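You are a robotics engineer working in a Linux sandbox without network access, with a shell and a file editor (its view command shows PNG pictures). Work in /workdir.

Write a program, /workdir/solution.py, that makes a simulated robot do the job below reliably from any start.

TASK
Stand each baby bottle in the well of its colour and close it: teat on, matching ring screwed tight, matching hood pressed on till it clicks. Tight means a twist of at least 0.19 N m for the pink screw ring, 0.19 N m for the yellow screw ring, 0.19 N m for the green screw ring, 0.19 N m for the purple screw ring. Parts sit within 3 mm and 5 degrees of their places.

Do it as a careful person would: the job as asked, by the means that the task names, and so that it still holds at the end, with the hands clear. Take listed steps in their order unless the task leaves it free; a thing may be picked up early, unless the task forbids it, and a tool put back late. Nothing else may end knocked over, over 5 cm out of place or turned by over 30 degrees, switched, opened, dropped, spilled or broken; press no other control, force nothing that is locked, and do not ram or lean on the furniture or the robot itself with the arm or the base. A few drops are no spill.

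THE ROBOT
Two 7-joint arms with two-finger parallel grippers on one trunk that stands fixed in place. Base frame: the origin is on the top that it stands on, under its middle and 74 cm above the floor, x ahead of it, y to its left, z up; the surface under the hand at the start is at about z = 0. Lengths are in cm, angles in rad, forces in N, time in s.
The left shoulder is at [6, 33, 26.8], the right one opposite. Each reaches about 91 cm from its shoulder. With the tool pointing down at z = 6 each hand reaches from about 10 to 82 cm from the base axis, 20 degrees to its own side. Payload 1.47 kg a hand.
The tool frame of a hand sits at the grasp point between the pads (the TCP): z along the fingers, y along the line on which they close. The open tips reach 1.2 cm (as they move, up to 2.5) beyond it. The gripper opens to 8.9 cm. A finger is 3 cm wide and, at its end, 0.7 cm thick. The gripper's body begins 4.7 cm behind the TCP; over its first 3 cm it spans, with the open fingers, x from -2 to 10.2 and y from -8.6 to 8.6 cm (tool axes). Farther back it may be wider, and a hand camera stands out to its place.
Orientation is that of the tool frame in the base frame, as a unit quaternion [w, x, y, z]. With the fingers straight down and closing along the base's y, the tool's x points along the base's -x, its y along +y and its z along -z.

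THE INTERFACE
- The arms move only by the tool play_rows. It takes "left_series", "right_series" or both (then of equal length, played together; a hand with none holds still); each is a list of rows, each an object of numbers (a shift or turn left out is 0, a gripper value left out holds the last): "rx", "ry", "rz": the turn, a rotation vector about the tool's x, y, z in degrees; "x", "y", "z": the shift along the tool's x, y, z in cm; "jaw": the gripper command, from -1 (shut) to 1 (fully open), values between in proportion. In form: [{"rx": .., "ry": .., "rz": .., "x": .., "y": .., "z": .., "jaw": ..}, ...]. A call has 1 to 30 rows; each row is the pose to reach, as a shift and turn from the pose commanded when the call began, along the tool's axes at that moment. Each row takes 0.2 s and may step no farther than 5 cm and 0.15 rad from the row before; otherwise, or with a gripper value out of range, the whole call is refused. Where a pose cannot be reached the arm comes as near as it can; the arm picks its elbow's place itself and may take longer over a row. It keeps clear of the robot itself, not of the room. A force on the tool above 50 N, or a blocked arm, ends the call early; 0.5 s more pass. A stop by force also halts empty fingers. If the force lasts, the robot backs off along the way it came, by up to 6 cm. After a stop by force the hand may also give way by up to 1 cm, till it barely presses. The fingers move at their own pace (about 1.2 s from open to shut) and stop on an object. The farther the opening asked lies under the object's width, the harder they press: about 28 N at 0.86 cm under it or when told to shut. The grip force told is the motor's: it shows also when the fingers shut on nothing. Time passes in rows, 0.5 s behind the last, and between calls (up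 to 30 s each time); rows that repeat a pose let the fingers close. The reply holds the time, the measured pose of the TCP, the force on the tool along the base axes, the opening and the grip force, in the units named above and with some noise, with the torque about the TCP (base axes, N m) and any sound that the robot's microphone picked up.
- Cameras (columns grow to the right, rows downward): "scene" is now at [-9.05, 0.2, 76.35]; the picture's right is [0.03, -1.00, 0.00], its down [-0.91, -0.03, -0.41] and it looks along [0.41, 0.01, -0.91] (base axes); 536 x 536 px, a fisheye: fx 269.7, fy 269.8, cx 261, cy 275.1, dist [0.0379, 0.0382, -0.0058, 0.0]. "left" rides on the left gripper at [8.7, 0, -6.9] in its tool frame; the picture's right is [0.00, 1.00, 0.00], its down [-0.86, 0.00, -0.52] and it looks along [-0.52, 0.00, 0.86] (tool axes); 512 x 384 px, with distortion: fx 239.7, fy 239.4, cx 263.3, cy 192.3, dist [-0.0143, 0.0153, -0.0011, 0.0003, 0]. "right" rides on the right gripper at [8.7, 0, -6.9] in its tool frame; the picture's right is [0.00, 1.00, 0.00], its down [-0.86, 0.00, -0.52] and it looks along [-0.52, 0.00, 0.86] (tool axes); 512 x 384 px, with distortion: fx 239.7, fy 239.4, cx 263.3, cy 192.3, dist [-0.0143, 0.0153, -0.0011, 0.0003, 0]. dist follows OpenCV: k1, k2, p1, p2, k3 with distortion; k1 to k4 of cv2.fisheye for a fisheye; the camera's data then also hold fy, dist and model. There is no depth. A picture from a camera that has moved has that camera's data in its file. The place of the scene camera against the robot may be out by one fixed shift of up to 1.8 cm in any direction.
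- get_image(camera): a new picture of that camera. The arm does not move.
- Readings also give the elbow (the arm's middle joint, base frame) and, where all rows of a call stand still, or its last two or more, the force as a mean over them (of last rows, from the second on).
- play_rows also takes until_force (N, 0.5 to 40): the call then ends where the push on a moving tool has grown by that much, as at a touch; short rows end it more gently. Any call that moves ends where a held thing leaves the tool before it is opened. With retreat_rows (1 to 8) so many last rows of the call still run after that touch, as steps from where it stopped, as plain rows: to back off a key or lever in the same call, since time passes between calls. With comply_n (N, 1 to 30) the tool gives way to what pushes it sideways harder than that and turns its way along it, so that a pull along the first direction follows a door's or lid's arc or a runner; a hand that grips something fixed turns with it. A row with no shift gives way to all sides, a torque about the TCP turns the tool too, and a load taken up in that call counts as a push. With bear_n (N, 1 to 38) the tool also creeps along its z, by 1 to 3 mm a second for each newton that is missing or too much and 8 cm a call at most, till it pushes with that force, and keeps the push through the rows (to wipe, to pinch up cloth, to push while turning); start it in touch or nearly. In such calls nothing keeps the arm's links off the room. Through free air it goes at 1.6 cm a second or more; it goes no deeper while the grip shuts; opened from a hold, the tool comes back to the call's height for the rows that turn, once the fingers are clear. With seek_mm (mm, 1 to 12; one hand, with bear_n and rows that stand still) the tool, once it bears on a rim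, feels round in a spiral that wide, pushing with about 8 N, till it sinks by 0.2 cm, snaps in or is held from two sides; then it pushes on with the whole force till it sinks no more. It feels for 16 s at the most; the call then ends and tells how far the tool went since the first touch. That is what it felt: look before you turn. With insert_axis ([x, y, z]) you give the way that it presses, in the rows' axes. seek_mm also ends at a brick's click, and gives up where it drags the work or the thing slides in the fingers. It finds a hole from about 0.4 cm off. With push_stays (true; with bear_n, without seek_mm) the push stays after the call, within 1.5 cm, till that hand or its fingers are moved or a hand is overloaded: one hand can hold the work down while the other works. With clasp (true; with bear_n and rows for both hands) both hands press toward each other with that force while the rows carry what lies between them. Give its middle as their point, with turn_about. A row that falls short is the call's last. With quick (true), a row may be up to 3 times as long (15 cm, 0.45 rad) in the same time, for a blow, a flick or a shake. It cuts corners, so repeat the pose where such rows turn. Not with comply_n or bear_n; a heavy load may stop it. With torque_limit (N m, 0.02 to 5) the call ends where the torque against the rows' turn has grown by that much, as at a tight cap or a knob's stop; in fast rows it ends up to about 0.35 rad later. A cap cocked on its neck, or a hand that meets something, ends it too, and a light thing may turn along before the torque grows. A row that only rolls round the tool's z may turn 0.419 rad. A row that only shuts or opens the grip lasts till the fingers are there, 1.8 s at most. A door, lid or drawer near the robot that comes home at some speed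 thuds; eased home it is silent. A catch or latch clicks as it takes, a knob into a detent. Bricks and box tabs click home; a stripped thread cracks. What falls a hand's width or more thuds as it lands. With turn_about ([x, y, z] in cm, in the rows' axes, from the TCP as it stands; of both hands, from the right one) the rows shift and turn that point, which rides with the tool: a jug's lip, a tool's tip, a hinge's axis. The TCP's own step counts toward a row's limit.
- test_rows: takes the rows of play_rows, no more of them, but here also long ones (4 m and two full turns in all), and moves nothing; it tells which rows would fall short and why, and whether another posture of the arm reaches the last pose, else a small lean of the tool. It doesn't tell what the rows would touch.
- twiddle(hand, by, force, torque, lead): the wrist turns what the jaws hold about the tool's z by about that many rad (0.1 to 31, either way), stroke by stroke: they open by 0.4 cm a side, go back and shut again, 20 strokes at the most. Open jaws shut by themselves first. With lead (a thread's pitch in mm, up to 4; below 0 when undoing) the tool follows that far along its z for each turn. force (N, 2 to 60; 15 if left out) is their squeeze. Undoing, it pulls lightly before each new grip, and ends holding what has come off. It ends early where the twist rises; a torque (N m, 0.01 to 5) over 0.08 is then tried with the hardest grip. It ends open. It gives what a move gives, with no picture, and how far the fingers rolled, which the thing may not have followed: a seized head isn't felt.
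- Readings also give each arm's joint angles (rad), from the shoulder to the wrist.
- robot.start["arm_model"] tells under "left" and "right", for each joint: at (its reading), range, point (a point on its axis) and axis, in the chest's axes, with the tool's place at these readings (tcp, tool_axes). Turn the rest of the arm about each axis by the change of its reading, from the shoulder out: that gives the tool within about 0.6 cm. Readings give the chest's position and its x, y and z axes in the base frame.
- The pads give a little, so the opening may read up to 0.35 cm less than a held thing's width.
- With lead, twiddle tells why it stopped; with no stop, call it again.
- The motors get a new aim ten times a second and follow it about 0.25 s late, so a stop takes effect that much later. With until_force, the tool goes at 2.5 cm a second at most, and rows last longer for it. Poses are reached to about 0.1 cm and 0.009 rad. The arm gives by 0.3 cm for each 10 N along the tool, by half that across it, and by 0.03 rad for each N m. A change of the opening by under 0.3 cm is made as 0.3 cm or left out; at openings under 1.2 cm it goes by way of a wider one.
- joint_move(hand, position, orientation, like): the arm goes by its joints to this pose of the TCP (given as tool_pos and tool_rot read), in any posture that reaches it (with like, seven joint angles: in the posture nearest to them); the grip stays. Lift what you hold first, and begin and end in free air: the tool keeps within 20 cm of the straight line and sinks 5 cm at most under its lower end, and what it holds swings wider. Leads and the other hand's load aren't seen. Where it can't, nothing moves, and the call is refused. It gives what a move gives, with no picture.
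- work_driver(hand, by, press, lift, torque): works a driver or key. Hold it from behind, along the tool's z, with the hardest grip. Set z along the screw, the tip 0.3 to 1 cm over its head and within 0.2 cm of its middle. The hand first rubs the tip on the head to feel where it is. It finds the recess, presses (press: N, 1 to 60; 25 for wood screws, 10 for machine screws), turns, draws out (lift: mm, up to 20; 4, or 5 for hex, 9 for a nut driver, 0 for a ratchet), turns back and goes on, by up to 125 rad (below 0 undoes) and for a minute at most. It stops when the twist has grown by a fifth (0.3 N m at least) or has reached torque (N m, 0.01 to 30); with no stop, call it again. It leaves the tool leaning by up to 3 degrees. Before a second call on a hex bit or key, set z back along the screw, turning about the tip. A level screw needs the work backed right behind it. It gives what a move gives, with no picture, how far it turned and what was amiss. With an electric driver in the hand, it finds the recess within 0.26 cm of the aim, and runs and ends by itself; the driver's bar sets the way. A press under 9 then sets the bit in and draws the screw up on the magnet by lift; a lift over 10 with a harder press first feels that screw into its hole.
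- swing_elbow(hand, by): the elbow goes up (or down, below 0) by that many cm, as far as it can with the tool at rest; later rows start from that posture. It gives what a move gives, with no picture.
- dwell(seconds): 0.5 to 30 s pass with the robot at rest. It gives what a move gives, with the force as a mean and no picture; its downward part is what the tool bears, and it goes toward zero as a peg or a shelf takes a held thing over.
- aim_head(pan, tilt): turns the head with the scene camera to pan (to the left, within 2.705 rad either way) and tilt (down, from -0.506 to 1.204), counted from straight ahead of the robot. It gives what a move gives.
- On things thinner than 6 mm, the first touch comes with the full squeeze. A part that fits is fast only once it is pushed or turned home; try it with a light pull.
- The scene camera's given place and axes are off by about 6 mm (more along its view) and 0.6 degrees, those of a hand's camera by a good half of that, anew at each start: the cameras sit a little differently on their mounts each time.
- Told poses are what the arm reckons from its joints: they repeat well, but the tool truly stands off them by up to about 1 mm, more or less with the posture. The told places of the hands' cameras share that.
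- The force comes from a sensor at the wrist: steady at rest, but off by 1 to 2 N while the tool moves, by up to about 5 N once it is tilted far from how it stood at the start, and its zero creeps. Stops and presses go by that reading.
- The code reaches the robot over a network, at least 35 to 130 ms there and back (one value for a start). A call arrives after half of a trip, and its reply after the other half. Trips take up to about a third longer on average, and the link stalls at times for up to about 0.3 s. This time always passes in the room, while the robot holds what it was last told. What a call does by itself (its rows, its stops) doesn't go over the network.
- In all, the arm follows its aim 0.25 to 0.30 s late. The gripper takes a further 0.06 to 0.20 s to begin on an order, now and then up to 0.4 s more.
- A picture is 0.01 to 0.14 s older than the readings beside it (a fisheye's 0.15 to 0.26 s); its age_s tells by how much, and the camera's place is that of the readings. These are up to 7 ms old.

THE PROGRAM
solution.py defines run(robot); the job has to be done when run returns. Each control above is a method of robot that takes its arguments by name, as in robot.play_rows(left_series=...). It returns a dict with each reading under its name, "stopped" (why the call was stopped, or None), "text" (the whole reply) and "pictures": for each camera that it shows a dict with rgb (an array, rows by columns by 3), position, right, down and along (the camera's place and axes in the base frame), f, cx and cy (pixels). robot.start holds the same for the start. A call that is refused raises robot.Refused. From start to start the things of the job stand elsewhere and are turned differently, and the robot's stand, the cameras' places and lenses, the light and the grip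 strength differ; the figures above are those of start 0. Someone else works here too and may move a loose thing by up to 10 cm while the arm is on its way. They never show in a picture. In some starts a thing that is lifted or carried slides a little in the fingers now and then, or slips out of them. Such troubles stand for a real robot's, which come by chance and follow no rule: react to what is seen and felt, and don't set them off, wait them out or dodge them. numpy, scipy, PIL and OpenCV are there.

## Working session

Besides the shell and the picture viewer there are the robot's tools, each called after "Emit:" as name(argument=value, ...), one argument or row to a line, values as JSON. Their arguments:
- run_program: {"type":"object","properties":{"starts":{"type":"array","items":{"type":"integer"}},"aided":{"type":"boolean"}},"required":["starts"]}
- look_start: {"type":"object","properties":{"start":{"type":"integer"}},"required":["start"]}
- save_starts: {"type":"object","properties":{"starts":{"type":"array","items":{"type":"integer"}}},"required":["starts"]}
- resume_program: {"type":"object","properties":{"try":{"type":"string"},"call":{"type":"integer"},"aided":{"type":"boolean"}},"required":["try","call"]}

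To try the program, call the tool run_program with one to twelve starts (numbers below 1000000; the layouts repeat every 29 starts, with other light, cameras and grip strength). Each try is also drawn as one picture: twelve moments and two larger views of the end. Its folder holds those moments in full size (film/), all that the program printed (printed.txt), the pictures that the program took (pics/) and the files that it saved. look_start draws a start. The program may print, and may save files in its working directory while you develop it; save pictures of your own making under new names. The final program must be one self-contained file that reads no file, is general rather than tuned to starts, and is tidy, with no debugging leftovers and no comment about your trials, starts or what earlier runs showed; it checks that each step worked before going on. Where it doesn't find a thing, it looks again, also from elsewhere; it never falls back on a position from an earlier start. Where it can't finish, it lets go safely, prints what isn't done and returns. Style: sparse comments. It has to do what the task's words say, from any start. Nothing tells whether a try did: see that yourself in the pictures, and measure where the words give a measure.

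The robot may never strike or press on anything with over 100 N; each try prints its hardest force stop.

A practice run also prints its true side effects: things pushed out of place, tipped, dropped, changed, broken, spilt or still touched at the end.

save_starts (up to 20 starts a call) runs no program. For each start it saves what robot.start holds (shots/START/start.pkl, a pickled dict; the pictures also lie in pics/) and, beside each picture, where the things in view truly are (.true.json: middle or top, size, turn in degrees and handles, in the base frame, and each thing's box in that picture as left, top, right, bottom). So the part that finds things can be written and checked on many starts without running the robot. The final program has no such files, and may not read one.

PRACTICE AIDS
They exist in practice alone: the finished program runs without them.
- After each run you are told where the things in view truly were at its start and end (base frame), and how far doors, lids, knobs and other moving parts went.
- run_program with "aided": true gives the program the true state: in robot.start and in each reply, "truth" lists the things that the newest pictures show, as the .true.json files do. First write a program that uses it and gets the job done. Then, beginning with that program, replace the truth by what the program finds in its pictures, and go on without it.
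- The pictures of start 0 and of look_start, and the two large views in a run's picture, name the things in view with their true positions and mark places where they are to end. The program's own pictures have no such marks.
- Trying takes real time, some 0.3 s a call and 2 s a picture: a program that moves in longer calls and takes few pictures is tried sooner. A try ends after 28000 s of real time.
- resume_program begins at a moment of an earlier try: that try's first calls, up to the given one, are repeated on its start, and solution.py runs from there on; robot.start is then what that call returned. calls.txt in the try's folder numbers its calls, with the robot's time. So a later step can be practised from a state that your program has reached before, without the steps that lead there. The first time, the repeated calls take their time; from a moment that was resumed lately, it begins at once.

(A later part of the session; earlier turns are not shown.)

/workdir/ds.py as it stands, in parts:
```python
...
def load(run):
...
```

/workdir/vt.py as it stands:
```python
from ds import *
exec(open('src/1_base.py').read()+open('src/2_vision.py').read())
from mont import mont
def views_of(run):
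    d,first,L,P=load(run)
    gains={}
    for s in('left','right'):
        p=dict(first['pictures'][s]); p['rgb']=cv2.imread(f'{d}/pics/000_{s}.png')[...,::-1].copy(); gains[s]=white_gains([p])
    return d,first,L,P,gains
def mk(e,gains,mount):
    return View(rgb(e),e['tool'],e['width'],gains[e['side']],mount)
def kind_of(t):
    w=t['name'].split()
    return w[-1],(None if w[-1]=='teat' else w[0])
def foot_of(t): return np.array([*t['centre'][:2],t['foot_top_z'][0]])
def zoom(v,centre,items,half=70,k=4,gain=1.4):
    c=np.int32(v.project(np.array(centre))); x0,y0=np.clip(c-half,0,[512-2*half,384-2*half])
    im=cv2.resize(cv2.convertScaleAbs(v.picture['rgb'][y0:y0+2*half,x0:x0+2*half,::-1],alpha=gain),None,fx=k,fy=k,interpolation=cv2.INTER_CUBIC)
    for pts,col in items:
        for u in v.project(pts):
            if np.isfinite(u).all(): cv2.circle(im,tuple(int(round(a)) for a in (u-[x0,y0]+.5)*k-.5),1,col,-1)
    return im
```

Emit:
resume_program(
  try="042_start75",
  call=251,
)

```text
start 75: the program ran to its end; ended at 417 s after 0 calls; force stops 0; side effects: mamila pink ring is still touched; picture: runs/043_start75/film.png
truly, at the start (base frame, cm): pink baby bottle middle [39.7, -60.7, 5.8], turned -7.0 degrees; bottle teat middle [29.1, 20.5, 2.2], turned 169.0 degrees; yellow baby bottle middle [44.7, 18.3, 5.8], turned -148.0 degrees; bottle teat middle [39.4, -12.7, 2.2], turned -127.0 degrees; green baby bottle middle [24.1, -51.4, 5.8], turned -139.0 degrees; bottle teat middle [27.4, -34.0, 2.2], turned 42.0 degrees; purple baby bottle middle [17.9, -14.5, 5.8], turned 98.0 degrees; bottle teat middle [10.4, -9.3, 2.2], turned -61.0 degrees; pink screw ring middle [40.4, -35.9, 0.9], turned -92.0 degrees; pink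 bottle hood middle [36.8, 5.0, 2.3], turned 85.0 degrees; yellow screw ring middle [38.8, -50.4, 0.9], turned 7.0 degrees; yellow bottle hood middle [42.2, 32.7, 2.3], turned 11.0 degrees; green screw ring middle [11.9, 3.0, 0.9], turned 38.0 degrees; green bottle hood middle [20.0, -37.9, 2.3], turned 86.0 degrees; purple screw ring middle [18.2, 19.4, 0.9], turned 66.0 degrees; purple bottle hood middle [38.7, -23.9, 2.3], turned -59.0 degrees
truly, at the end (base frame, cm): pink baby bottle middle [25.0, 3.3, 6.6], turned -25.0 degrees; bottle teat middle [25.2, 3.5, 14.1], turned 39.0 degrees; yellow baby bottle middle [25.1, -5.7, 6.6], turned 172.0 degrees; bottle teat middle [25.0, -14.5, 14.1], turned -137.0 degrees; green baby bottle middle [25.1, -14.5, 6.6], turned -66.0 degrees; bottle teat middle [24.9, -23.2, 14.1], turned 71.0 degrees; purple baby bottle middle [25.0, -23.2, 6.6], turned 48.0 degrees; bottle teat middle [25.0, -5.7, 14.1], turned -42.0 degrees; pink screw ring middle [25.1, 3.3, 12.2], turned 51.0 degrees; pink bottle hood middle [36.8, 5.0, 2.3], turned 85.0 degrees; yellow screw ring middle [38.8, -50.4, 0.9], turned 7.0 degrees; yellow bottle hood middle [42.2, 32.7, 2.3], turned 11.0 degrees; green screw ring middle [11.9, 3.0, 0.9], turned 38.0 degrees; green bottle hood middle [20.0, -37.9, 2.3], turned 86.0 degrees; purple screw ring middle [18.2, 19.4, 0.9], turned 66.0 degrees; purple bottle hood middle [38.7, -23.9, 2.3], turned -59.0 degrees
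None
time_s: 416.6
left_tool_pos: [9.52, 80.86, 43.98]
left_tool_rot: [0.0, 0.731, 0.682, 0.001]
left_ft_force: [0.3, 0.9, -0.2]
left_mean force: [0.1, 0.82, -0.09]
left_torque: [-0.14, 0.04, 0.0]
left_grip_width: 5.79
left_grip_force: 0.1
left_joint angles: [-1.375, 0.089, -0.133, 1.323, 0.014, 1.73, -0.007]
left_elbow: [6.81, 40.8, 55.5]
right_tool_pos: [25.09, 3.3, 13.85]
right_tool_rot: [0.003, 0.999, 0.04, -0.002]
right_ft_force: [-2.4, -3.7, 10.8]
right_mean force: [-2.12, -3.84, 11.01]
right_t
```

```bash
cd /workdir && cat > solution.py <<'E'
def run(robot):
    print(robot.start.get("stopped"))
E
```

```text
(no output)
```

Emit:
resume_program(
  try="042_start75",
  call=315,
)

```text
start 75: the program ran to its end; ended at 547 s after 0 calls; force stops 1, the hardest at 50 N; side effects: mamila yellow ring is still touched; picture: runs/044_start75/film.png
truly, at the start (base frame, cm): pink baby bottle middle [39.7, -60.7, 5.8], turned -7.0 degrees; bottle teat middle [29.1, 20.5, 2.2], turned 169.0 degrees; yellow baby bottle middle [44.7, 18.3, 5.8], turned -148.0 degrees; bottle teat middle [39.4, -12.7, 2.2], turned -127.0 degrees; green baby bottle middle [24.1, -51.4, 5.8], turned -139.0 degrees; bottle teat middle [27.4, -34.0, 2.2], turned 42.0 degrees; purple baby bottle middle [17.9, -14.5, 5.8], turned 98.0 degrees; bottle teat middle [10.4, -9.3, 2.2], turned -61.0 degrees; pink screw ring middle [40.4, -35.9, 0.9], turned -92.0 degrees; pink bottle hood middle [36.8, 5.0, 2.3], turned 85.0 degrees; yellow screw ring middle [38.8, -50.4, 0.9], turned 7.0 degrees; yellow bottle hood middle [42.2, 32.7, 2.3], turned 11.0 degrees; green screw ring middle [11.9, 3.0, 0.9], turned 38.0 degrees; green bottle hood middle [20.0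, -37.9, 2.3], turned 86.0 degrees; purple screw ring middle [18.2, 19.4, 0.9], turned 66.0 degrees; purple bottle hood middle [38.7, -23.9, 2.3], turned -59.0 degrees
truly, at the end (base frame, cm): pink baby bottle middle [25.0, 3.3, 6.6], turned -28.0 degrees; bottle teat middle [25.1, 3.4, 14.1], turned 36.0 degrees; yellow baby bottle middle [25.0, -5.4, 6.6], turned 41.0 degrees; bottle teat middle [25.0, -14.5, 14.1], turned -137.0 degrees; green baby bottle middle [25.1, -14.5, 6.6], turned -66.0 degrees; bottle teat middle [24.9, -23.2, 14.1], turned 71.0 degrees; purple baby bottle middle [25.0, -23.2, 6.6], turned 48.0 degrees; bottle teat middle [25.0, -5.3, 14.1], turned -172.0 degrees; pink screw ring middle [25.0, 3.3, 12.2], turned 42.0 degrees; pink bottle hood middle [36.8, 5.0, 2.3], turned 85.0 degrees; yellow screw ring middle [25.0, -5.3, 12.2], turned 138.0 degrees; yellow bottle hood middle [42.2, 32.7, 2.3], turned 11.0 degrees; green screw ring middle [11.9, 3.0, 0.9], turned 38.0 degrees; green bottle hood middle [20.0, -37.9, 2.3], turned 86.0 degrees; purple screw ring middle [18.2, 19.4, 0.9], turned 66.0 degrees; purple bottle hood middle [38.7, -23.9, 2.3], turned -59.0 degrees
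stopped in row 11 (right hand): the force on the tool passed its limit at 50 N (the readings are from after the stop); the commanded pose is now the measured one
```

```bash
cd /workdir && cp final_042.py solution.py && cmp solution.py runs/042_start75/solution.py
```

```text
(no output)
```

Emit:
run_program(
  starts=[76,78,79,80,82,83,85,1001,2002,3003,4004,5005],
)

```text
start 76: the program ran to its end; ended at 884 s after 505 calls; force stops 0; side effects: none; picture: runs/045_start76/film.png
truly, at the start (base frame, cm): pink baby bottle middle [44.8, -5.7, 5.8], turned -159.0 degrees; bottle teat middle [44.6, 31.2, 2.2], turned 102.0 degrees; bottle teat middle [15.7, 7.2, 2.2], turned 160.0 degrees; green baby bottle middle [27.0, -12.2, 5.8], turned -151.0 degrees; bottle teat middle [32.0, -2.6, 2.2], turned -14.0 degrees; purple baby bottle middle [42.5, 46.6, 5.8], turned -170.0 degrees; bottle teat middle [46.3, 16.9, 2.2], turned 82.0 degrees; pink screw ring middle [43.5, 6.7, 0.9], turned 53.0 degrees; pink bottle hood middle [33.1, 38.6, 2.3], turned 87.0 degrees; yellow screw ring middle [17.0, -20.3, 0.9], turned 40.0 degrees; yellow bottle hood middle [31.3, 50.9, 2.3], turned -65.0 degrees; green screw ring middle [34.6, 16.3, 0.9], turned 165.0 degrees; green bottle hood middle [38.8, -19.5, 2.3], turned -115.0 degrees; purple screw ring middle [12.7, 57.8, 0.9], turned 127.0 degrees; purple bottle hood middle [36.5, 27.4, 2.3], turned 17.0 degrees; leaflet middle [62.3, 13.0, 13.3], turned -84.0 degrees
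truly, at the end (base frame, cm): pink baby bottle middle [25.1, 33.3, 6.6], turned -170.0 degrees; yellow baby bottle middle [25.2, 24.5, 6.6], turned -167.0 degrees; green baby bottle middle [25.1, 15.5, 6.6], turned 76.0 degrees; purple baby bottle middle [25.1, 6.7, 6.6], turned 6.0 degrees; pink screw ring middle [25.1, 33.3, 12.1], turned 132.0 degrees; pink bottle hood middle [25.1, 33.3, 14.8], turned 80.0 degrees; yellow screw ring middle [25.2, 24.5, 12.1], turned -9.0 degrees; yellow bottle hood middle [25.2, 24.5, 14.8], turned -126.0 degrees; green screw ring middle [25.1, 15.5, 12.1], turned -169.0 degrees; green bottle hood middle [25.1, 15.5, 14.8], turned -103.0 degrees; purple screw ring middle [25.1, 6.7, 12.1], turned 66.0 degrees; purple bottle hood middle [25.1, 6.7, 14.8], turned -14.0 degrees
pink: done
yellow: done
green: done
purple: done

start 78: the program ran to its end; ended at 1110 s after 587 calls; force stops 0; side effects: none; picture: runs/045_start78/film.png
truly, at the start (base frame, cm): pink baby bottle middle [35.0, 15.0, 5.8], turned -102.0 degrees; bottle teat middle [10.1, 58.2, 2.2], turned 160.0 degrees; yellow baby bottle middle [29.3, 42.0, 5.8], turned 130.0 degrees; bottle teat middle [32.4, -1.1, 2.2], turned 8.0 degrees; green baby bottle middle [39.9, 4.6, 5.8], turned 112.0 degrees; bottle teat middle [14.8, -15.7, 2.2], turned -58.0 degrees; purple baby bottle middle [41.6, 45.1, 5.8], turned -82.0 degrees; bottle teat middle [14.9, 19.9, 2.2], turned -86.0 degrees; pink screw ring middle [32.6, -12.8, 0.9], turned -49.0 degrees; yellow screw ring middle [29.2, -26.7, 0.9], turned -25.0 degrees; yellow bottle hood middle [43.7, 59.3, 2.3], turned 120.0 degrees; green screw ring middle [34.4, 27.9, 0.9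], turned 102.0 degrees; green bottle hood middle [41.2, -26.0, 2.3], turned 111.0 degrees; purple screw ring middle [17.7, 37.2, 0.9], turned -7.0 degrees; purple bottle hood middle [43.1, 27.0, 2.3], turned -92.0 degrees; leaflet middle [62.9, 14.5, 13.3], turned -95.0 degrees
truly, at the end (base frame, cm): pink baby bottle middle [25.1, 33.2, 6.6], turned 156.0 degrees; yellow baby bottle middle [25.1, 24.4, 6.6], turned -62.0 degrees; green baby bottle middle [25.1, 15.5, 6.6], turned -18.0 degrees; purple baby bottle middle [25.1, 6.7, 6.6], turned 73.0 degrees; pink screw ring middle [25.1, 33.2, 12.1], turned 54.0 degrees; pink bottle hood middle [25.1, 33.2, 14.8], turned -13.0 degrees; yellow screw ring middle [25.1, 24.4, 12.1], turned 64.0 degrees; yellow bottle hood middle [25.1, 24.4, 14.8], turned 61.0 degrees; green screw ring middle [25.1, 15.5, 12.1], turned 123.0 degrees; green bottle hood middle [25.1, 15.5, 14.8], turned 170.0 degrees; purple screw ring middle [25.1, 6.7, 12.1], turned 44.0 degrees; purple bottle hood middle [25.1, 6.7, 14.8], turned -132.0 degrees
pink: done
yellow: done
green: done
purple: done

start 79: the program ran to its end; ended at 955 s after 534 calls; force stops 0; side effects: none; picture: runs/045_start79/film.png
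truly, at the start (base frame, cm): pink baby bottle middle [43.2, 21.0, 5.8], turned 21.0 degrees; bottle teat middle [33.8, 56.4, 2.2], turned -61.0 degrees; yellow baby bottle middle [18.0, 15.3, 5.8], turned 103.0 degrees; bottle teat middle [33.9, 19.3, 2.2], turned -23.0 degrees; green baby bottle middle [43.0, 1.2, 5.8], turned -163.0 degrees; bottle teat middle [40.0, -6.9, 2.2], turned -149.0 degrees; purple baby bottle middle [39.8, 33.1, 5.8], turned -37.0 degrees; bottle teat middle [44.2, 12.2, 2.2], turned 94.0 degrees; pink screw ring middle [44.9, -15.2, 0.9], turned 29.0 degrees; pink bottle hood middle [34.6, 45.4, 2.3], turned -169.0 degrees; yellow screw ring middle [25.2, -10.7, 0.9], turned -31.0 degrees; yellow bottle hood middle [17.3, 52.0, 2.3], turned -16.0 degrees; green screw ring middle [49.3, 50.3, 0.9], turned 45.0 degrees; green bottle hood middle [31.9, -21.3, 2.3], turned 97.0 degrees; purple bottle hood middle [10.0, -7.5, 2.3], turned -156.0 degrees; leaflet middle [61.2, 16.5, 13.3], turned -82.0 degrees
truly, at the end (base frame, cm): pink baby bottle middle [25.1, 33.3, 6.6], turned -17.0 degrees; yellow baby bottle middle [25.0, 24.4, 6.6], turned -16.0 degrees; green baby bottle middle [25.1, 15.5, 6.6], turned 76.0 degrees; purple baby bottle middle [25.1, 6.7, 6.6], turned 138.0 degrees; pink screw ring middle [25.1, 33.3, 12.1], turned 112.0 degrees; pink bottle hood middle [25.1, 33.3, 14.8], turned 173.0 degrees; yellow screw ring middle [25.0, 24.4, 12.1], turned 58.0 degrees; yellow bottle hood middle [25.0, 24.4, 14.8], turned -106.0 degrees; green screw ring middle [25.1, 15.5, 12.1], turned 43.0 degrees; green bottle hood middle [25.1, 15.5, 14.8], turned 129.0 degrees; purple screw ring middle [25.1, 6.7, 12.1],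 turned -103.0 degrees; purple bottle hood middle [25.1, 6.7, 14.8], turned -117.0 degrees; leaflet middle [61.2, 16.5, 13.3], turned -82.0 degrees
pink: done
yellow: done
green: done
purple: done

start 80: the program ran to its end; ended at 1071 s after 623 calls; force stops 0; side effects: none; picture: runs/045_start80/film.png
truly, at the start (base frame, cm): pink baby bottle middle [46.7, -40.1, 5.8], turned -74.0 degrees; bottle teat middle [13.2, 4.0, 2.2], turned -90.0 degrees; yellow baby bottle middle [28.6, 41.4, 5.8], turned 46.0 degrees; bottle teat middle [12.5, -17.0, 2.2], turned -137.0 degrees; green baby bottle middle [32.9, -39.1, 5.8], turned -21.0 degrees; bottle teat middle [34.7, -7.5, 2.2], turned -84.0 degrees; purple baby bottle middle [16.3, 23.5, 5.8], turned -125.0 degrees; bottle teat middle [34.3, 19.1, 2.2], turned -71.0 degrees; pink screw ring middle [28.6, -25.1, 0.9], turned 114.0 degrees; pink bottle hood middle [43.9, -6.3, 2.3], turned 115.0 degrees; yellow screw ring middle [15.8, -5.3, 0.9], turned 170.0 degrees; yellow bottle hood middle [39.8, 40.8, 2.3], turned 55.0 degrees; green screw ring middle [33.2, 6.7, 0.9], turned -108.0 degrees; green bottle hood middle [49.8, -24.6, 2.3], turned 80.0 degrees; purple screw ring middle [43.7, 9.0, 0.9], turned -138.0 degrees; purple bottle hood middle [37.9, -16.1, 2.3], turned 174.0 degrees
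truly, at the end (base frame, cm): pink baby bottle middle [25.1, 13.2, 6.6], turned -119.0 degrees; yellow baby bottle middle [25.1, 4.3, 6.6], turned -142.0 degrees; green baby bottle middle [25.1, -4.4, 6.6], turned -89.0 degrees; bottle teat middle [25.2, -4.3, 14.1], turned 128.0 degrees; purple baby bottle middle [25.1, -13.3, 6.6], turned 69.0 degrees; pink screw ring middle [25.1, 13.2, 12.2], turned -168.0 degrees; pink bottle hood middle [25.1, 13.2, 14.8], turned 15.0 degrees; yellow screw ring middle [25.1, 4.3, 12.1], turned -115.0 degrees; yellow bottle hood middle [25.1, 4.3, 14.8], turned -18.0 degrees; green screw ring middle [25.1, -4.4, 12.1], turned -115.0 degrees; green bottle hood middle [25.1, -4.4, 14.8], turned 116.0 degrees; purple screw ring middle [25.1, -13.3, 12.1], turned -65.0 degrees; purple bottle hood middle [25.1, -13.3, 14.8], turned -179.0 degrees
Setback: the pink hood did not get there: stopped in row 6 (left hand): the held thing left the tool; the commanded pose is now the measured one
pink: done
yellow: done
green: done
purple: done

start 82: the program ran to its end; ended at 934 s after 556 calls; force stops 0; side effects: none; picture: runs/045_start82/film.png
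truly, at the start (base frame, cm): pink baby bottle middle [18.4, -19.3, 5.8], turned 57.0 degrees; bottle teat middle [10.2, 8.2, 2.2], turned 57.0 degrees; yellow baby bottle middle [24.0, 41.3, 5.8], turned -91.0 degrees; bottle teat middle [34.7, -24.2, 2.2], turned -22.0 degrees; green baby bottle middle [26.5, -33.6, 5.8], turned -95.0 degrees; bottle teat middle [48.2, -31.9, 2.2], turned -143.0 degrees; purple baby bottle middle [42.8, 16.7, 5.8], turned -89.0 degrees; bottle teat middle [34.7, 12.8, 2.2], turned 6.0 degrees; pink screw ring middle [20.4, -48.8, 0.9], turned -20.0 degrees; pink bottle hood middle [47.1, 31.6, 2.3], turned 120.0 degrees; yellow screw ring middle [38.4, -32.7, 0.9], turned -15.0 degrees; yellow bottle hood middle [37.5, 30.3, 2.3], turned -106.0 degrees; green screw ring middle [34.8, 2.2, 0.9], turned -70.0 degrees; green bottle hood middle [32.6, -47.5, 2.3], turned 75.0 degrees; purple screw ring middle [17.4, 29.7, 0.9], turned -166.0 degrees; purple bottle hood middle [41.0, -11.9, 2.3], turned -113.0 degrees
truly, at the end (base frame, cm): pink baby bottle middle [25.1, 13.3, 6.6], turned -49.0 degrees; yellow baby bottle middle [25.1, 4.5, 6.6], turned 46.0 degrees; bottle teat middle [25.2, -4.3, 14.1], turned -111.0 degrees; green baby bottle middle [25.1, -4.3, 6.6], turned -167.0 degrees; purple baby bottle middle [25.1, -13.2, 6.6], turned 129.0 degrees; pink screw ring middle [25.1, 13.3, 12.1], turned 147.0 degrees; pink bottle hood middle [25.1, 13.3, 14.8], turned 80.0 degrees; yellow screw ring middle [25.1, 4.5, 12.1], turned 82.0 degrees; yellow bottle hood middle [25.1, 4.5, 14.8], turned -155.0 degrees; green screw ring middle [25.1, -4.3, 12.1], turned -8.0 degrees; green bottle hood middle [25.1, -4.3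, 14.8], turned 155.0 degrees; purple screw ring middle [25.1, -13.2, 12.1], turned -168.0 degrees; purple bottle hood middle [25.1, -13.2, 14.8], turned -96.0 degrees; leaflet middle [59.9, -0.8, 13.3], turned -81.0 degrees
pink: done
yellow: done
green: done
purple: done

start 83: the program ran to its end; ended at 925 s after 522 calls; force stops 0; side effects: none; picture: runs/045_start83/film.png
truly, at the start (base frame, cm): pink baby bottle middle [38.1, 14.5, 5.8], turned 31.0 degrees; bottle teat middle [14.4, 16.6, 2.2], turned 136.0 degrees; yellow baby bottle middle [28.1, 55.7, 5.8], turned 144.0 degrees; bottle teat middle [20.7, -6.0, 2.2], turned -161.0 degrees; green baby bottle middle [33.1, -7.7, 5.8], turned 158.0 degrees; bottle teat middle [24.4, -13.2, 2.2], turned 169.0 degrees; purple baby bottle middle [32.1, 46.5, 5.8], turned 57.0 degrees; bottle teat middle [47.7, 42.9, 2.2], turned -63.0 degrees; pink screw ring middle [26.3, -24.6, 0.9], turned 146.0 degrees; pink bottle hood middle [35.0, 35.5, 2.3], turned -2.0 degrees; yellow screw ring middle [41.6, -15.6, 0.9], turned -176.0 degrees; green screw ring middle [35.7, 25.9, 0.9], turned 36.0 degrees; green bottle hood middle [35.0, 2.7, 2.3], turned -175.0 degrees; purple screw ring middle [45.2, 57.2, 0.9], turned 9.0 degrees; purple bottle hood middle [12.7, -10.1, 2.3], turned 167.0 degrees; leaflet middle [59.6, 14.9, 13.3], turned -95.0 degrees
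truly, at the end (base frame, cm): pink baby bottle middle [25.1, 33.3, 6.6], turned -64.0 degrees; yellow baby bottle middle [25.1, 24.4, 6.6], turned -79.0 degrees; green baby bottle middle [25.1, 15.5, 6.6], turned 75.0 degrees; purple baby bottle middle [25.0, 6.8, 6.6], turned -153.0 degrees; pink screw ring middle [25.1, 33.3, 12.1], turned -136.0 degrees; pink bottle hood middle [25.1, 33.3, 14.8], turned -2.0 degrees; yellow screw ring middle [25.1, 24.4, 12.1], turned -82.0 degrees; yellow bottle hood middle [25.1, 24.4, 14.8], turned 139.0 degrees; green screw ring middle [25.1, 15.5, 12.1], turned 54.0 degrees; green bottle hood middle [25.1, 15.5, 14.8], turned -162.0 degrees; purple screw ring middle [25.0, 6.8, 12.1], turned -19.0 degrees; purple bottle hood middle [25.0, 6.8, 14.8], turned -174.0 degrees; leaflet middle [59.6, 14.9, 13.3], turned -95.0 degrees
pink: done
yellow: done
green: done
purple: done

start 85: the program ran to its end; ended at 889 s after 514 calls; force stops 0; side effects: none; picture: runs/045_start85/film.png
truly, at the start (base frame, cm): pink baby bottle middle [17.7, 4.6, 5.8], turned -154.0 degrees; bottle teat middle [37.1, 21.5, 2.2], turned -11.0 degrees; yellow baby bottle middle [48.9, 40.7, 5.8], turned 110.0 degrees; bottle teat middle [34.1, -0.4, 2.2], turned -125.0 degrees; green baby bottle middle [46.6, -39.8, 5.8], turned -33.0 degrees; bottle teat middle [44.3, -23.5, 2.2], turned -159.0 degrees; purple baby bottle middle [37.2, 29.7, 5.8], turned 2.0 degrees; bottle teat middle [35.3, 8.4, 2.2], turned 101.0 degrees; pink screw ring middle [27.4, -29.1, 0.9], turned -5.0 degrees; pink bottle hood middle [14.4, 19.6, 2.3], turned 81.0 degrees; yellow screw ring middle [16.5, -25.0, 0.9], turned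 -75.0 degrees; yellow bottle hood middle [37.1, 44.3, 2.3], turned 105.0 degrees; green screw ring middle [43.1, 8.0, 0.9], turned 80.0 degrees; purple bottle hood middle [36.1, -11.3, 2.3], turned -129.0 degrees; leaflet middle [60.5, 4.9, 13.3], turned -84.0 degrees
truly, at the end (base frame, cm): pink baby bottle middle [25.0, 18.1, 6.6], turned 121.0 degrees; yellow baby bottle middle [25.1, 9.4, 6.6], turned -71.0 degrees; bottle teat middle [25.2, 0.4, 14.1], turned 113.0 degrees; green baby bottle middle [25.1, 0.4, 6.6], turned -75.0 degrees; purple baby bottle middle [25.1, -8.3, 6.6], turned 165.0 degrees; pink screw ring middle [25.0, 18.1, 12.2], turned 73.0 degrees; pink bottle hood middle [25.0, 18.1, 14.8], turned 1.0 degrees; yellow screw ring middle [25.1, 9.4, 12.2], turned 18.0 degrees; yellow bottle hood middle [25.1, 9.4, 14.8], turned 35.0 degrees; green screw ring middle [25.1, 0.4, 12.2], turned 132.0 degrees; green bottle hood middle [25.1, 0.4, 14.8], turned 43.0 degrees; purple screw ring middle [25.1, -8.3, 12.1], turned 160.0 degrees; purple bottle hood middle [25.1, -8.3, 14.8], turned -91.0 degrees
pink: done
yellow: done
green: done
purple: done

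start 1001: the program ran to its end; ended at 980 s after 574 calls; force stops 0; side effects: none; picture: runs/045_start1001/film.png
truly, at the start (base frame, cm): pink baby bottle middle [28.9, -9.5, 5.8], turned -149.0 degrees; bottle teat middle [43.5, 52.8, 2.2], turned 63.0 degrees; yellow baby bottle middle [13.2, 65.5, 5.8], turned 105.0 degrees; bottle teat middle [15.6, 28.7, 2.2], turned -33.0 degrees; green baby bottle middle [10.4, 11.4, 5.8], turned 146.0 degrees; bottle teat middle [43.9, -10.2, 2.2], turned 123.0 degrees; purple baby bottle middle [29.4, 56.8, 5.8], turned -107.0 degrees; bottle teat middle [43.5, 36.0, 2.2], turned -2.0 degrees; pink screw ring middle [38.7, 27.8, 0.9], turned 124.0 degrees; yellow screw ring middle [17.3, 0.1, 0.9], turned -60.0 degrees; yellow bottle hood middle [46.2, 71.1, 2.3], turned -46.0 degrees; green screw ring middle [16.2, 20.3, 0.9], turned -85.0 degrees; green bottle hood middle [36.5, 17.5, 2.3], turned 42.0 degrees; purple screw ring middle [35.5, 46.2, 0.9], turned -20.0 degrees; purple bottle hood middle [42.0, 5.7, 2.3], turned 178.0 degrees; leaflet middle [61.8, 39.7, 13.3], turned -96.0 degrees
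truly, at the end (base frame, cm): pink baby bottle middle [24.9, 43.2, 6.6], turned 172.0 degrees; yellow baby bottle middle [24.9, 34.5, 6.6], turned -139.0 degrees; green baby bottle middle [24.9, 25.6, 6.6], turned 64.0 degrees; purple baby bottle middle [25.1, 16.7, 6.6], turned 31.0 degrees; pink screw ring middle [24.9, 43.2, 12.1], turned -149.0 degrees; pink bottle hood middle [24.9, 43.2, 14.8], turned 105.0 degrees; yellow screw ring middle [24.9, 34.5, 12.1], turned 76.0 degrees; yellow bottle hood middle [24.9, 34.5, 14.8], turned -85.0 degrees; green screw ring middle [24.9, 25.6, 12.2], turned -3.0 degrees; green bottle hood middle [24.9, 25.6, 14.8], turned 44.0 degrees; purple screw ring middle [25.1, 16.7, 12.1], turned -47.0 degrees; purple bottle hood middle [25.1, 16.7, 14.8], turned 178.0 degrees
pink: done
yellow: done
green: done
purple: done

start 2002: the program ran to its end; ended at 902 s after 532 calls; force stops 0; side effects: none; picture: runs/045_start2002/film.png
truly, at the start (base frame, cm): pink baby bottle middle [11.1, -10.6, 5.8], turned 98.0 degrees; yellow baby bottle middle [42.2, 45.2, 5.8], turned 25.0 degrees; bottle teat middle [33.7, 23.3, 2.2], turned -136.0 degrees; green baby bottle middle [17.0, 1.1, 5.8], turned -21.0 degrees; bottle teat middle [33.5, -41.6, 2.2], turned 81.0 degrees; purple baby bottle middle [32.6, 34.2, 5.8], turned -133.0 degrees; bottle teat middle [9.7, 15.7, 2.2], turned 38.0 degrees; pink screw ring middle [9.7, -19.6, 0.9], turned 75.0 degrees; pink bottle hood middle [41.1, 10.0, 2.3], turned -151.0 degrees; yellow screw ring middle [36.7, -12.8, 0.9], turned 175.0 degrees; yellow bottle hood middle [28.6, 56.8, 2.3], turned -163.0 degrees; green screw ring middle [42.5,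 24.1, 0.9], turned -41.0 degrees; green bottle hood middle [46.9, -21.3, 2.3], turned -86.0 degrees; purple bottle hood middle [35.2, 0.2, 2.3], turned -167.0 degrees; leaflet middle [59.3, 9.3, 13.3], turned -94.0 degrees
truly, at the end (base frame, cm): pink baby bottle middle [25.1, 23.2, 6.6], turned -50.0 degrees; yellow baby bottle middle [25.0, 14.4, 6.6], turned -166.0 degrees; green baby bottle middle [25.1, 5.7, 6.6], turned -143.0 degrees; purple baby bottle middle [25.1, -3.3, 6.6], turned 41.0 degrees; bottle teat middle [25.2, 5.7, 14.1], turned -61.0 degrees; pink screw ring middle [25.1, 23.2, 12.1], turned 62.0 degrees; pink bottle hood middle [25.1, 23.2, 14.8], turned -143.0 degrees; yellow screw ring middle [25.0, 14.4, 12.1], turned -108.0 degrees; yellow bottle hood middle [25.0, 14.4, 14.8], turned 106.0 degrees; green screw ring middle [25.1, 5.7, 12.2], turned 11.0 degrees; green bottle hood middle [25.1, 5.7, 14.8], turned -36.0 degrees; purple screw ring middle [25.1, -3.3, 12.1], turned 153.0 degrees; purple bottle hood middle [25.1, -3.3, 14.8], turned -166.0 degrees; leaflet middle [59.3, 9.3, 13.3], turned -94.0 degrees
pink: done
yellow: done
green: done
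purple: done

start 3003: the program ran to its end; ended at 888 s after 512 calls; force stops 0; side effects: none; picture: runs/045_start3003/film.png
truly, at the start (base frame, cm): pink baby bottle middle [18.0, 10.5, 5.8], turned -10.0 degrees; bottle teat middle [43.6, 35.3, 2.2], turned 134.0 degrees; yellow baby bottle middle [16.3, 25.0, 5.8], turned 14.0 degrees; bottle teat middle [46.3, -6.5, 2.2], turned 4.0 degrees; green baby bottle middle [42.1, 5.8, 5.8], turned -79.0 degrees; bottle teat middle [26.1, -13.4, 2.2], turned -85.0 degrees; purple baby bottle middle [40.8, 54.8, 5.8], turned 67.0 degrees; bottle teat middle [42.3, 17.1, 2.2], turned 149.0 degrees; pink screw ring middle [36.5, -8.7, 0.9], turned -140.0 degrees; pink bottle hood middle [34.8, 25.2, 2.3], turned -177.0 degrees; yellow screw ring middle [37.9, -20.3, 0.9], turned 173.0 degrees; green screw ring middle [34.6, 45.7, 0.9], turned 45.0 degrees; green bottle hood middle [26.3, -30.5, 2.3], turned -135.0 degrees; purple bottle hood middle [12.4, -10.1, 2.3], turned -27.0 degrees; leaflet middle [60.5, 24.1, 13.3], turned -84.0 degrees
truly, at the end (base frame, cm): pink baby bottle middle [25.1, 33.2, 6.6], turned -87.0 degrees; yellow baby bottle middle [24.9, 24.4, 6.6], turned -116.0 degrees; green baby bottle middle [25.1, 15.5, 6.6], turned 132.0 degrees; purple baby bottle middle [25.2, 6.6, 6.6], turned -165.0 degrees; pink screw ring middle [25.1, 33.2, 12.1], turned -46.0 degrees; pink bottle hood middle [25.1, 33.2, 14.8], turned -166.0 degrees; yellow screw ring middle [24.9, 24.4, 12.1], turned -105.0 degrees; yellow bottle hood middle [24.9, 24.4, 14.8], turned -116.0 degrees; green screw ring middle [25.1, 15.5, 12.1], turned 18.0 degrees; green bottle hood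 middle [25.1, 15.5, 14.8], turned -95.0 degrees; purple screw ring middle [25.2, 6.6, 12.1], turned 145.0 degrees; purple bottle hood middle [25.2, 6.6, 14.8], turned -6.0 degrees
pink: done
yellow: done
green: done
purple: done

start 4004: the program ran to its end; ended at 932 s after 514 calls; force stops 0; side effects: none; picture: runs/045_start4004/film.png
truly, at the start (base frame, cm): pink baby bottle middle [36.4, -1.8, 5.8], turned 78.0 degrees; bottle teat middle [40.4, 33.5, 2.2], turned 78.0 degrees; yellow baby bottle middle [50.0, 41.3, 5.8], turned -80.0 degrees; bottle teat middle [47.2, -31.1, 2.2], turned 9.0 degrees; green baby bottle middle [41.6, -18.7, 5.8], turned -105.0 degrees; bottle teat middle [17.7, -0.2, 2.2], turned -152.0 degrees; purple baby bottle middle [38.8, 7.3, 5.8], turned -126.0 degrees; bottle teat middle [39.9, 16.8, 2.2], turned 14.0 degrees; pink screw ring middle [38.4, -51.5, 0.9], turned 161.0 degrees; pink bottle hood middle [17.9, 8.5, 2.3], turned 41.0 degrees; yellow screw ring middle [16.0, -23.4, 0.9], turned 48.0 degrees; yellow bottle hood middle [32.3, 38.7, 2.3], turned -65.0 degrees; green screw ring middle [4.5, 20.2, 0.9], turned 120.0 degrees; green bottle hood middle [20.3, -45.1, 2.3], turned 161.0 degrees; purple screw ring middle [18.2, 28.8, 0.9], turned -62.0 degrees; purple bottle hood middle [40.5, -10.7, 2.3], turned -93.0 degrees
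truly, at the end (base frame, cm): pink baby bottle middle [25.0, 13.1, 6.6], turned -50.0 degrees; yellow baby bottle middle [25.0, 4.4, 6.6], turned 95.0 degrees; bottle teat middle [25.2, -13.3, 14.1], turned -83.0 degrees; green baby bottle middle [25.1, -4.4, 6.6], turned 98.0 degrees; bottle teat middle [25.1, -4.5, 14.1], turned 79.0 degrees; purple baby bottle middle [25.1, -13.3, 6.6], turned 72.0 degrees; pink screw ring middle [25.0, 13.1, 12.1], turned -44.0 degrees; pink bottle hood middle [25.0, 13.1, 14.8], turned 75.0 degrees; yellow screw ring middle [25.0, 4.4, 12.2], turned 97.0 degrees; yellow bottle hood middle [25.0, 4.4, 14.8], turned -117.0 degrees; green screw ring middle [25.1, -4.4, 12.1], turned 170.0 degrees; green bottle hood middle [25.1, -4.4, 14.8], turned -104.0 degrees; purple screw ring middle [25.1, -13.3, 12.1], turned -62.0 degrees; purple bottle hood middle [25.1, -13.3, 14.8], turned -84.0 degrees
pink: done
yellow: done
green: done
purple: done

start 5005: the program ran to its end; ended at 994 s after 568 calls; force stops 0; side effects: none; picture: runs/045_start5005/film.png
truly, at the start (base frame, cm): pink baby bottle middle [39.7, -60.7, 5.8], turned -7.0 degrees; bottle teat middle [29.1, 20.5, 2.2], turned 169.0 degrees; yellow baby bottle middle [44.7, 18.3, 5.8], turned -148.0 degrees; bottle teat middle [39.4, -12.7, 2.2], turned -127.0 degrees; green baby bottle middle [24.1, -51.4, 5.8], turned -139.0 degrees; bottle teat middle [27.4, -34.0, 2.2], turned 42.0 degrees; purple baby bottle middle [17.9, -14.5, 5.8], turned 98.0 degrees; bottle teat middle [10.4, -9.3, 2.2], turned -61.0 degrees; pink screw ring middle [40.4, -35.9, 0.9], turned -92.0 degrees; pink bottle hood middle [36.8, 5.0, 2.3],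 turned 85.0 degrees; yellow screw ring middle [38.8, -50.4, 0.9], turned 7.0 degrees; yellow bottle hood middle [42.2, 32.7, 2.3], turned 11.0 degrees; green screw ring middle [11.9, 3.0, 0.9], turned 38.0 degrees; green bottle hood middle [20.0, -37.9, 2.3], turned 86.0 degrees; purple screw ring middle [18.2, 19.4, 0.9], turned 66.0 degrees; purple bottle hood middle [38.7, -23.9, 2.3], turned -59.0 degrees
truly, at the end (base frame, cm): pink baby bottle middle [24.9, 3.3, 6.6], turned -42.0 degrees; yellow baby bottle middle [25.1, -5.5, 6.6], turned 47.0 degrees; bottle teat middle [25.2, -14.3, 14.1], turned 100.0 degrees; green baby bottle middle [25.1, -14.3, 6.6], turned -171.0 degrees; purple baby bottle middle [25.1, -23.1, 6.6], turned -76.0 degrees; pink screw ring middle [24.9, 3.3, 12.1], turned 18.0 degrees; pink bottle hood middle [24.9, 3.3, 14.8], turned 94.0 degrees; yellow screw ring middle [25.1, -5.5, 12.1], turned 142.0 degrees; yellow bottle hood middle [25.1, -5.5, 14.8], turned -45.0 degrees; green screw ring middle [25.1, -14.3, 12.1], turned 35.0 degrees; green bottle hood middle [25.1, -14.3, 14.8], turned 145.0 degrees; purple screw ring middle [25.1, -23.1, 12.1], turned 73.0 degrees; purple bottle hood middle [25.1, -23.1, 14.8], turned -41.0 degrees; leaflet middle [59.2, -10.0, 13.3], turned -92.0 degrees
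Setback: the purple bottle is not where it was
Setback: the purple bottle is not where it was
pink: done
yellow: done
green: done
purple: done
```

```bash
cd /workdir && awk '{d=$2-p; p=$2; if($1>85 && $1<185) printf "%s:%s%.1f ", $1, substr($4,1,1), d}' runs/045_start5005/calls.txt; echo; ls runs/045_start5005/pics | grep png | sed -n 25,75p | tr '\n' ' '; cat q1.py
```

```text
86:p0.9 87:p4.3 88:p1.6 89:p1.8 90:g0.1 91:p1.7 92:j4.0 93:j2.7 94:t0.0 95:p1.5 96:g0.0 97:p0.9 98:p2.8 99:g0.1 100:p3.3 101:p2.0 102:g0.0 103:t0.2 104:p4.4 105:g0.1 106:p0.8 107:p4.1 108:p1.4 109:p1.8 110:g0.1 111:p1.7 112:j1.6 113:t0.1 114:p1.4 115:g0.1 116:t0.2 117:p2.2 118:g0.1 119:p2.2 120:p1.0 121:p2.0 122:j1.7 123:g0.1 124:j2.1 125:g0.1 126:j2.2 127:g0.1 128:j2.2 129:j3.6 130:g0.1 131:j2.7 132:g0.1 133:j2.0 134:g0.1 135:j9.4 136:j3.2 137:t0.1 138:p1.4 139:g0.1 140:p1.1 141:p1.4 142:j2.4 143:g0.1 144:j2.0 145:g0.1 146:j2.0 147:g0.0 148:j2.5 149:j4.2 150:g0.1 151:j2.8 152:g0.1 153:j2.0 154:g0.1 155:j10.6 156:t0.1 157:p1.4 158:g0.1 159:p4.5 160:g0.1 161:p4.3 162:p2.2 163:g0.0 164:t0.2 165:p3.9 166:g0.1 167:p0.8 168:p4.2 169:p1.4 170:p1.6 171:g0.1 172:p2.1 173:j2.2 174:j2.8 175:t0.1 176:p2.2 177:g0.1 178:p0.9 179:p5.8 180:g0.1 181:p0.8 182:p2.7 183:p1.6 184:g0.1 
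096_left.png 100_left.png 103_left.png 109_left.png 116_right.png 119_right.png 123_right.png 126_right.png 132_right.png 137_right.png 141_right.png 146_right.png 148_right.png 151_right.png 154_left.png 156_left.png 158_left.png 164_left.png 168_left.png 170_left.png 173_left.png 176_right.png 178_right.png 180_right.png 185_right.png 187_right.png 190_right.png 194_right.png 199_right.png 206_right.png 209_right.png 213_right.png 217_right.png 222_right.png 229_left.png 232_left.png 235_left.png 243_right.png 246_right.png 250_right.png 254_right.png 259_right.png 264_right.png 268_right.png 272_right.png 275_right.png 280_right.png 285_right.png 289_right.png 293_right.png 296_right.png from vt import *
import sys
ims=[]
for a in sys.argv[1:]:
    run,idx=a.split(':')
    d,first,L,P,g=views_of('runs/'+run)
    for i in map(int,idx.split(',')):
        im=rgb(P[i])['rgb'][...,::-1].copy(); cv2.putText(im,f'{run}:{i}',(4,14),0,0.5,(0,255,255),1); ims.append(im)
while len(ims)%3 and len(ims)>3: ims.append(ims[0]*0)
n=min(3,len(ims))
cv2.imwrite('v/q.png',np.vstack([np.hstack(ims[i:i+n]) for i in range(0,len(ims),n)]))
```

```bash
cd /workdir && python3 - <<'E'
import cv2,numpy as np,json,glob
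d='runs/045_start5005/pics/'
names=['116_right','119_right','123_right','126_right','132_right','137_right','141_right','146_right','148_right','151_right','164_left','168_left']
names=[n for n in sorted(x.split('/')[-1][:-4] for x in glob.glob(d+'*.png')) if 125<=int(n[:3])<=200]
print(names)
ims=[]
for n in ['132_right','137_right','141_right','146_right','164_left','168_left','176_right','185_right','187_right']:
    im=cv2.imread(d+n+'.png'); j=json.load(open(d+n+'.json')); cv2.putText(im,n+' '+str(np.round(j['position']).tolist()),(4,14),0,0.5,(0,255,255),1); ims.append(im)
cv2.imwrite('v/q.png',np.vstack([np.hstack(ims[i:i+3]) for i in range(0,9,3)]))
E
grep -c get_image runs/045_start5005/calls.txt; grep -n get_image runs/045_start5005/calls.txt | sed -n 26,52p | tr '\n' ';'; ls runs/045_start5005/pics/*.png | wc -l
```

```text
['126_right', '132_right', '137_right', '141_right', '146_right', '148_right', '151_right', '154_left', '156_left', '158_left', '164_left', '168_left', '170_left', '173_left', '176_right', '178_right', '180_right', '185_right', '187_right', '190_right', '194_right', '199_right']
121
96:96 167.3 s get_image;99:99 171.1 s get_image;102:102 176.4 s get_image;105:105 181.1 s get_image;110:110 189.3 s get_image;115:115 194.2 s get_image;118:118 196.7 s get_image;123:123 203.7 s get_image;125:125 205.9 s get_image;127:127 208.2 s get_image;130:130 214.1 s get_image;132:132 216.9 s get_image;134:134 219.0 s get_image;139:139 233.2 s get_image;143:143 238.2 s get_image;145:145 240.3 s get_image;147:147 242.3 s get_image;150:150 249.1 s get_image;152:152 252.0 s get_image;154:154 254.1 s get_image;158:158 266.3 s get_image;160:160 270.9 s get_image;163:163 277.4 s get_image;166:166 281.6 s get_image;171:171 289.7 s get_image;177:177 299.2 s get_image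;180:180 306.0 s get_image;124
```

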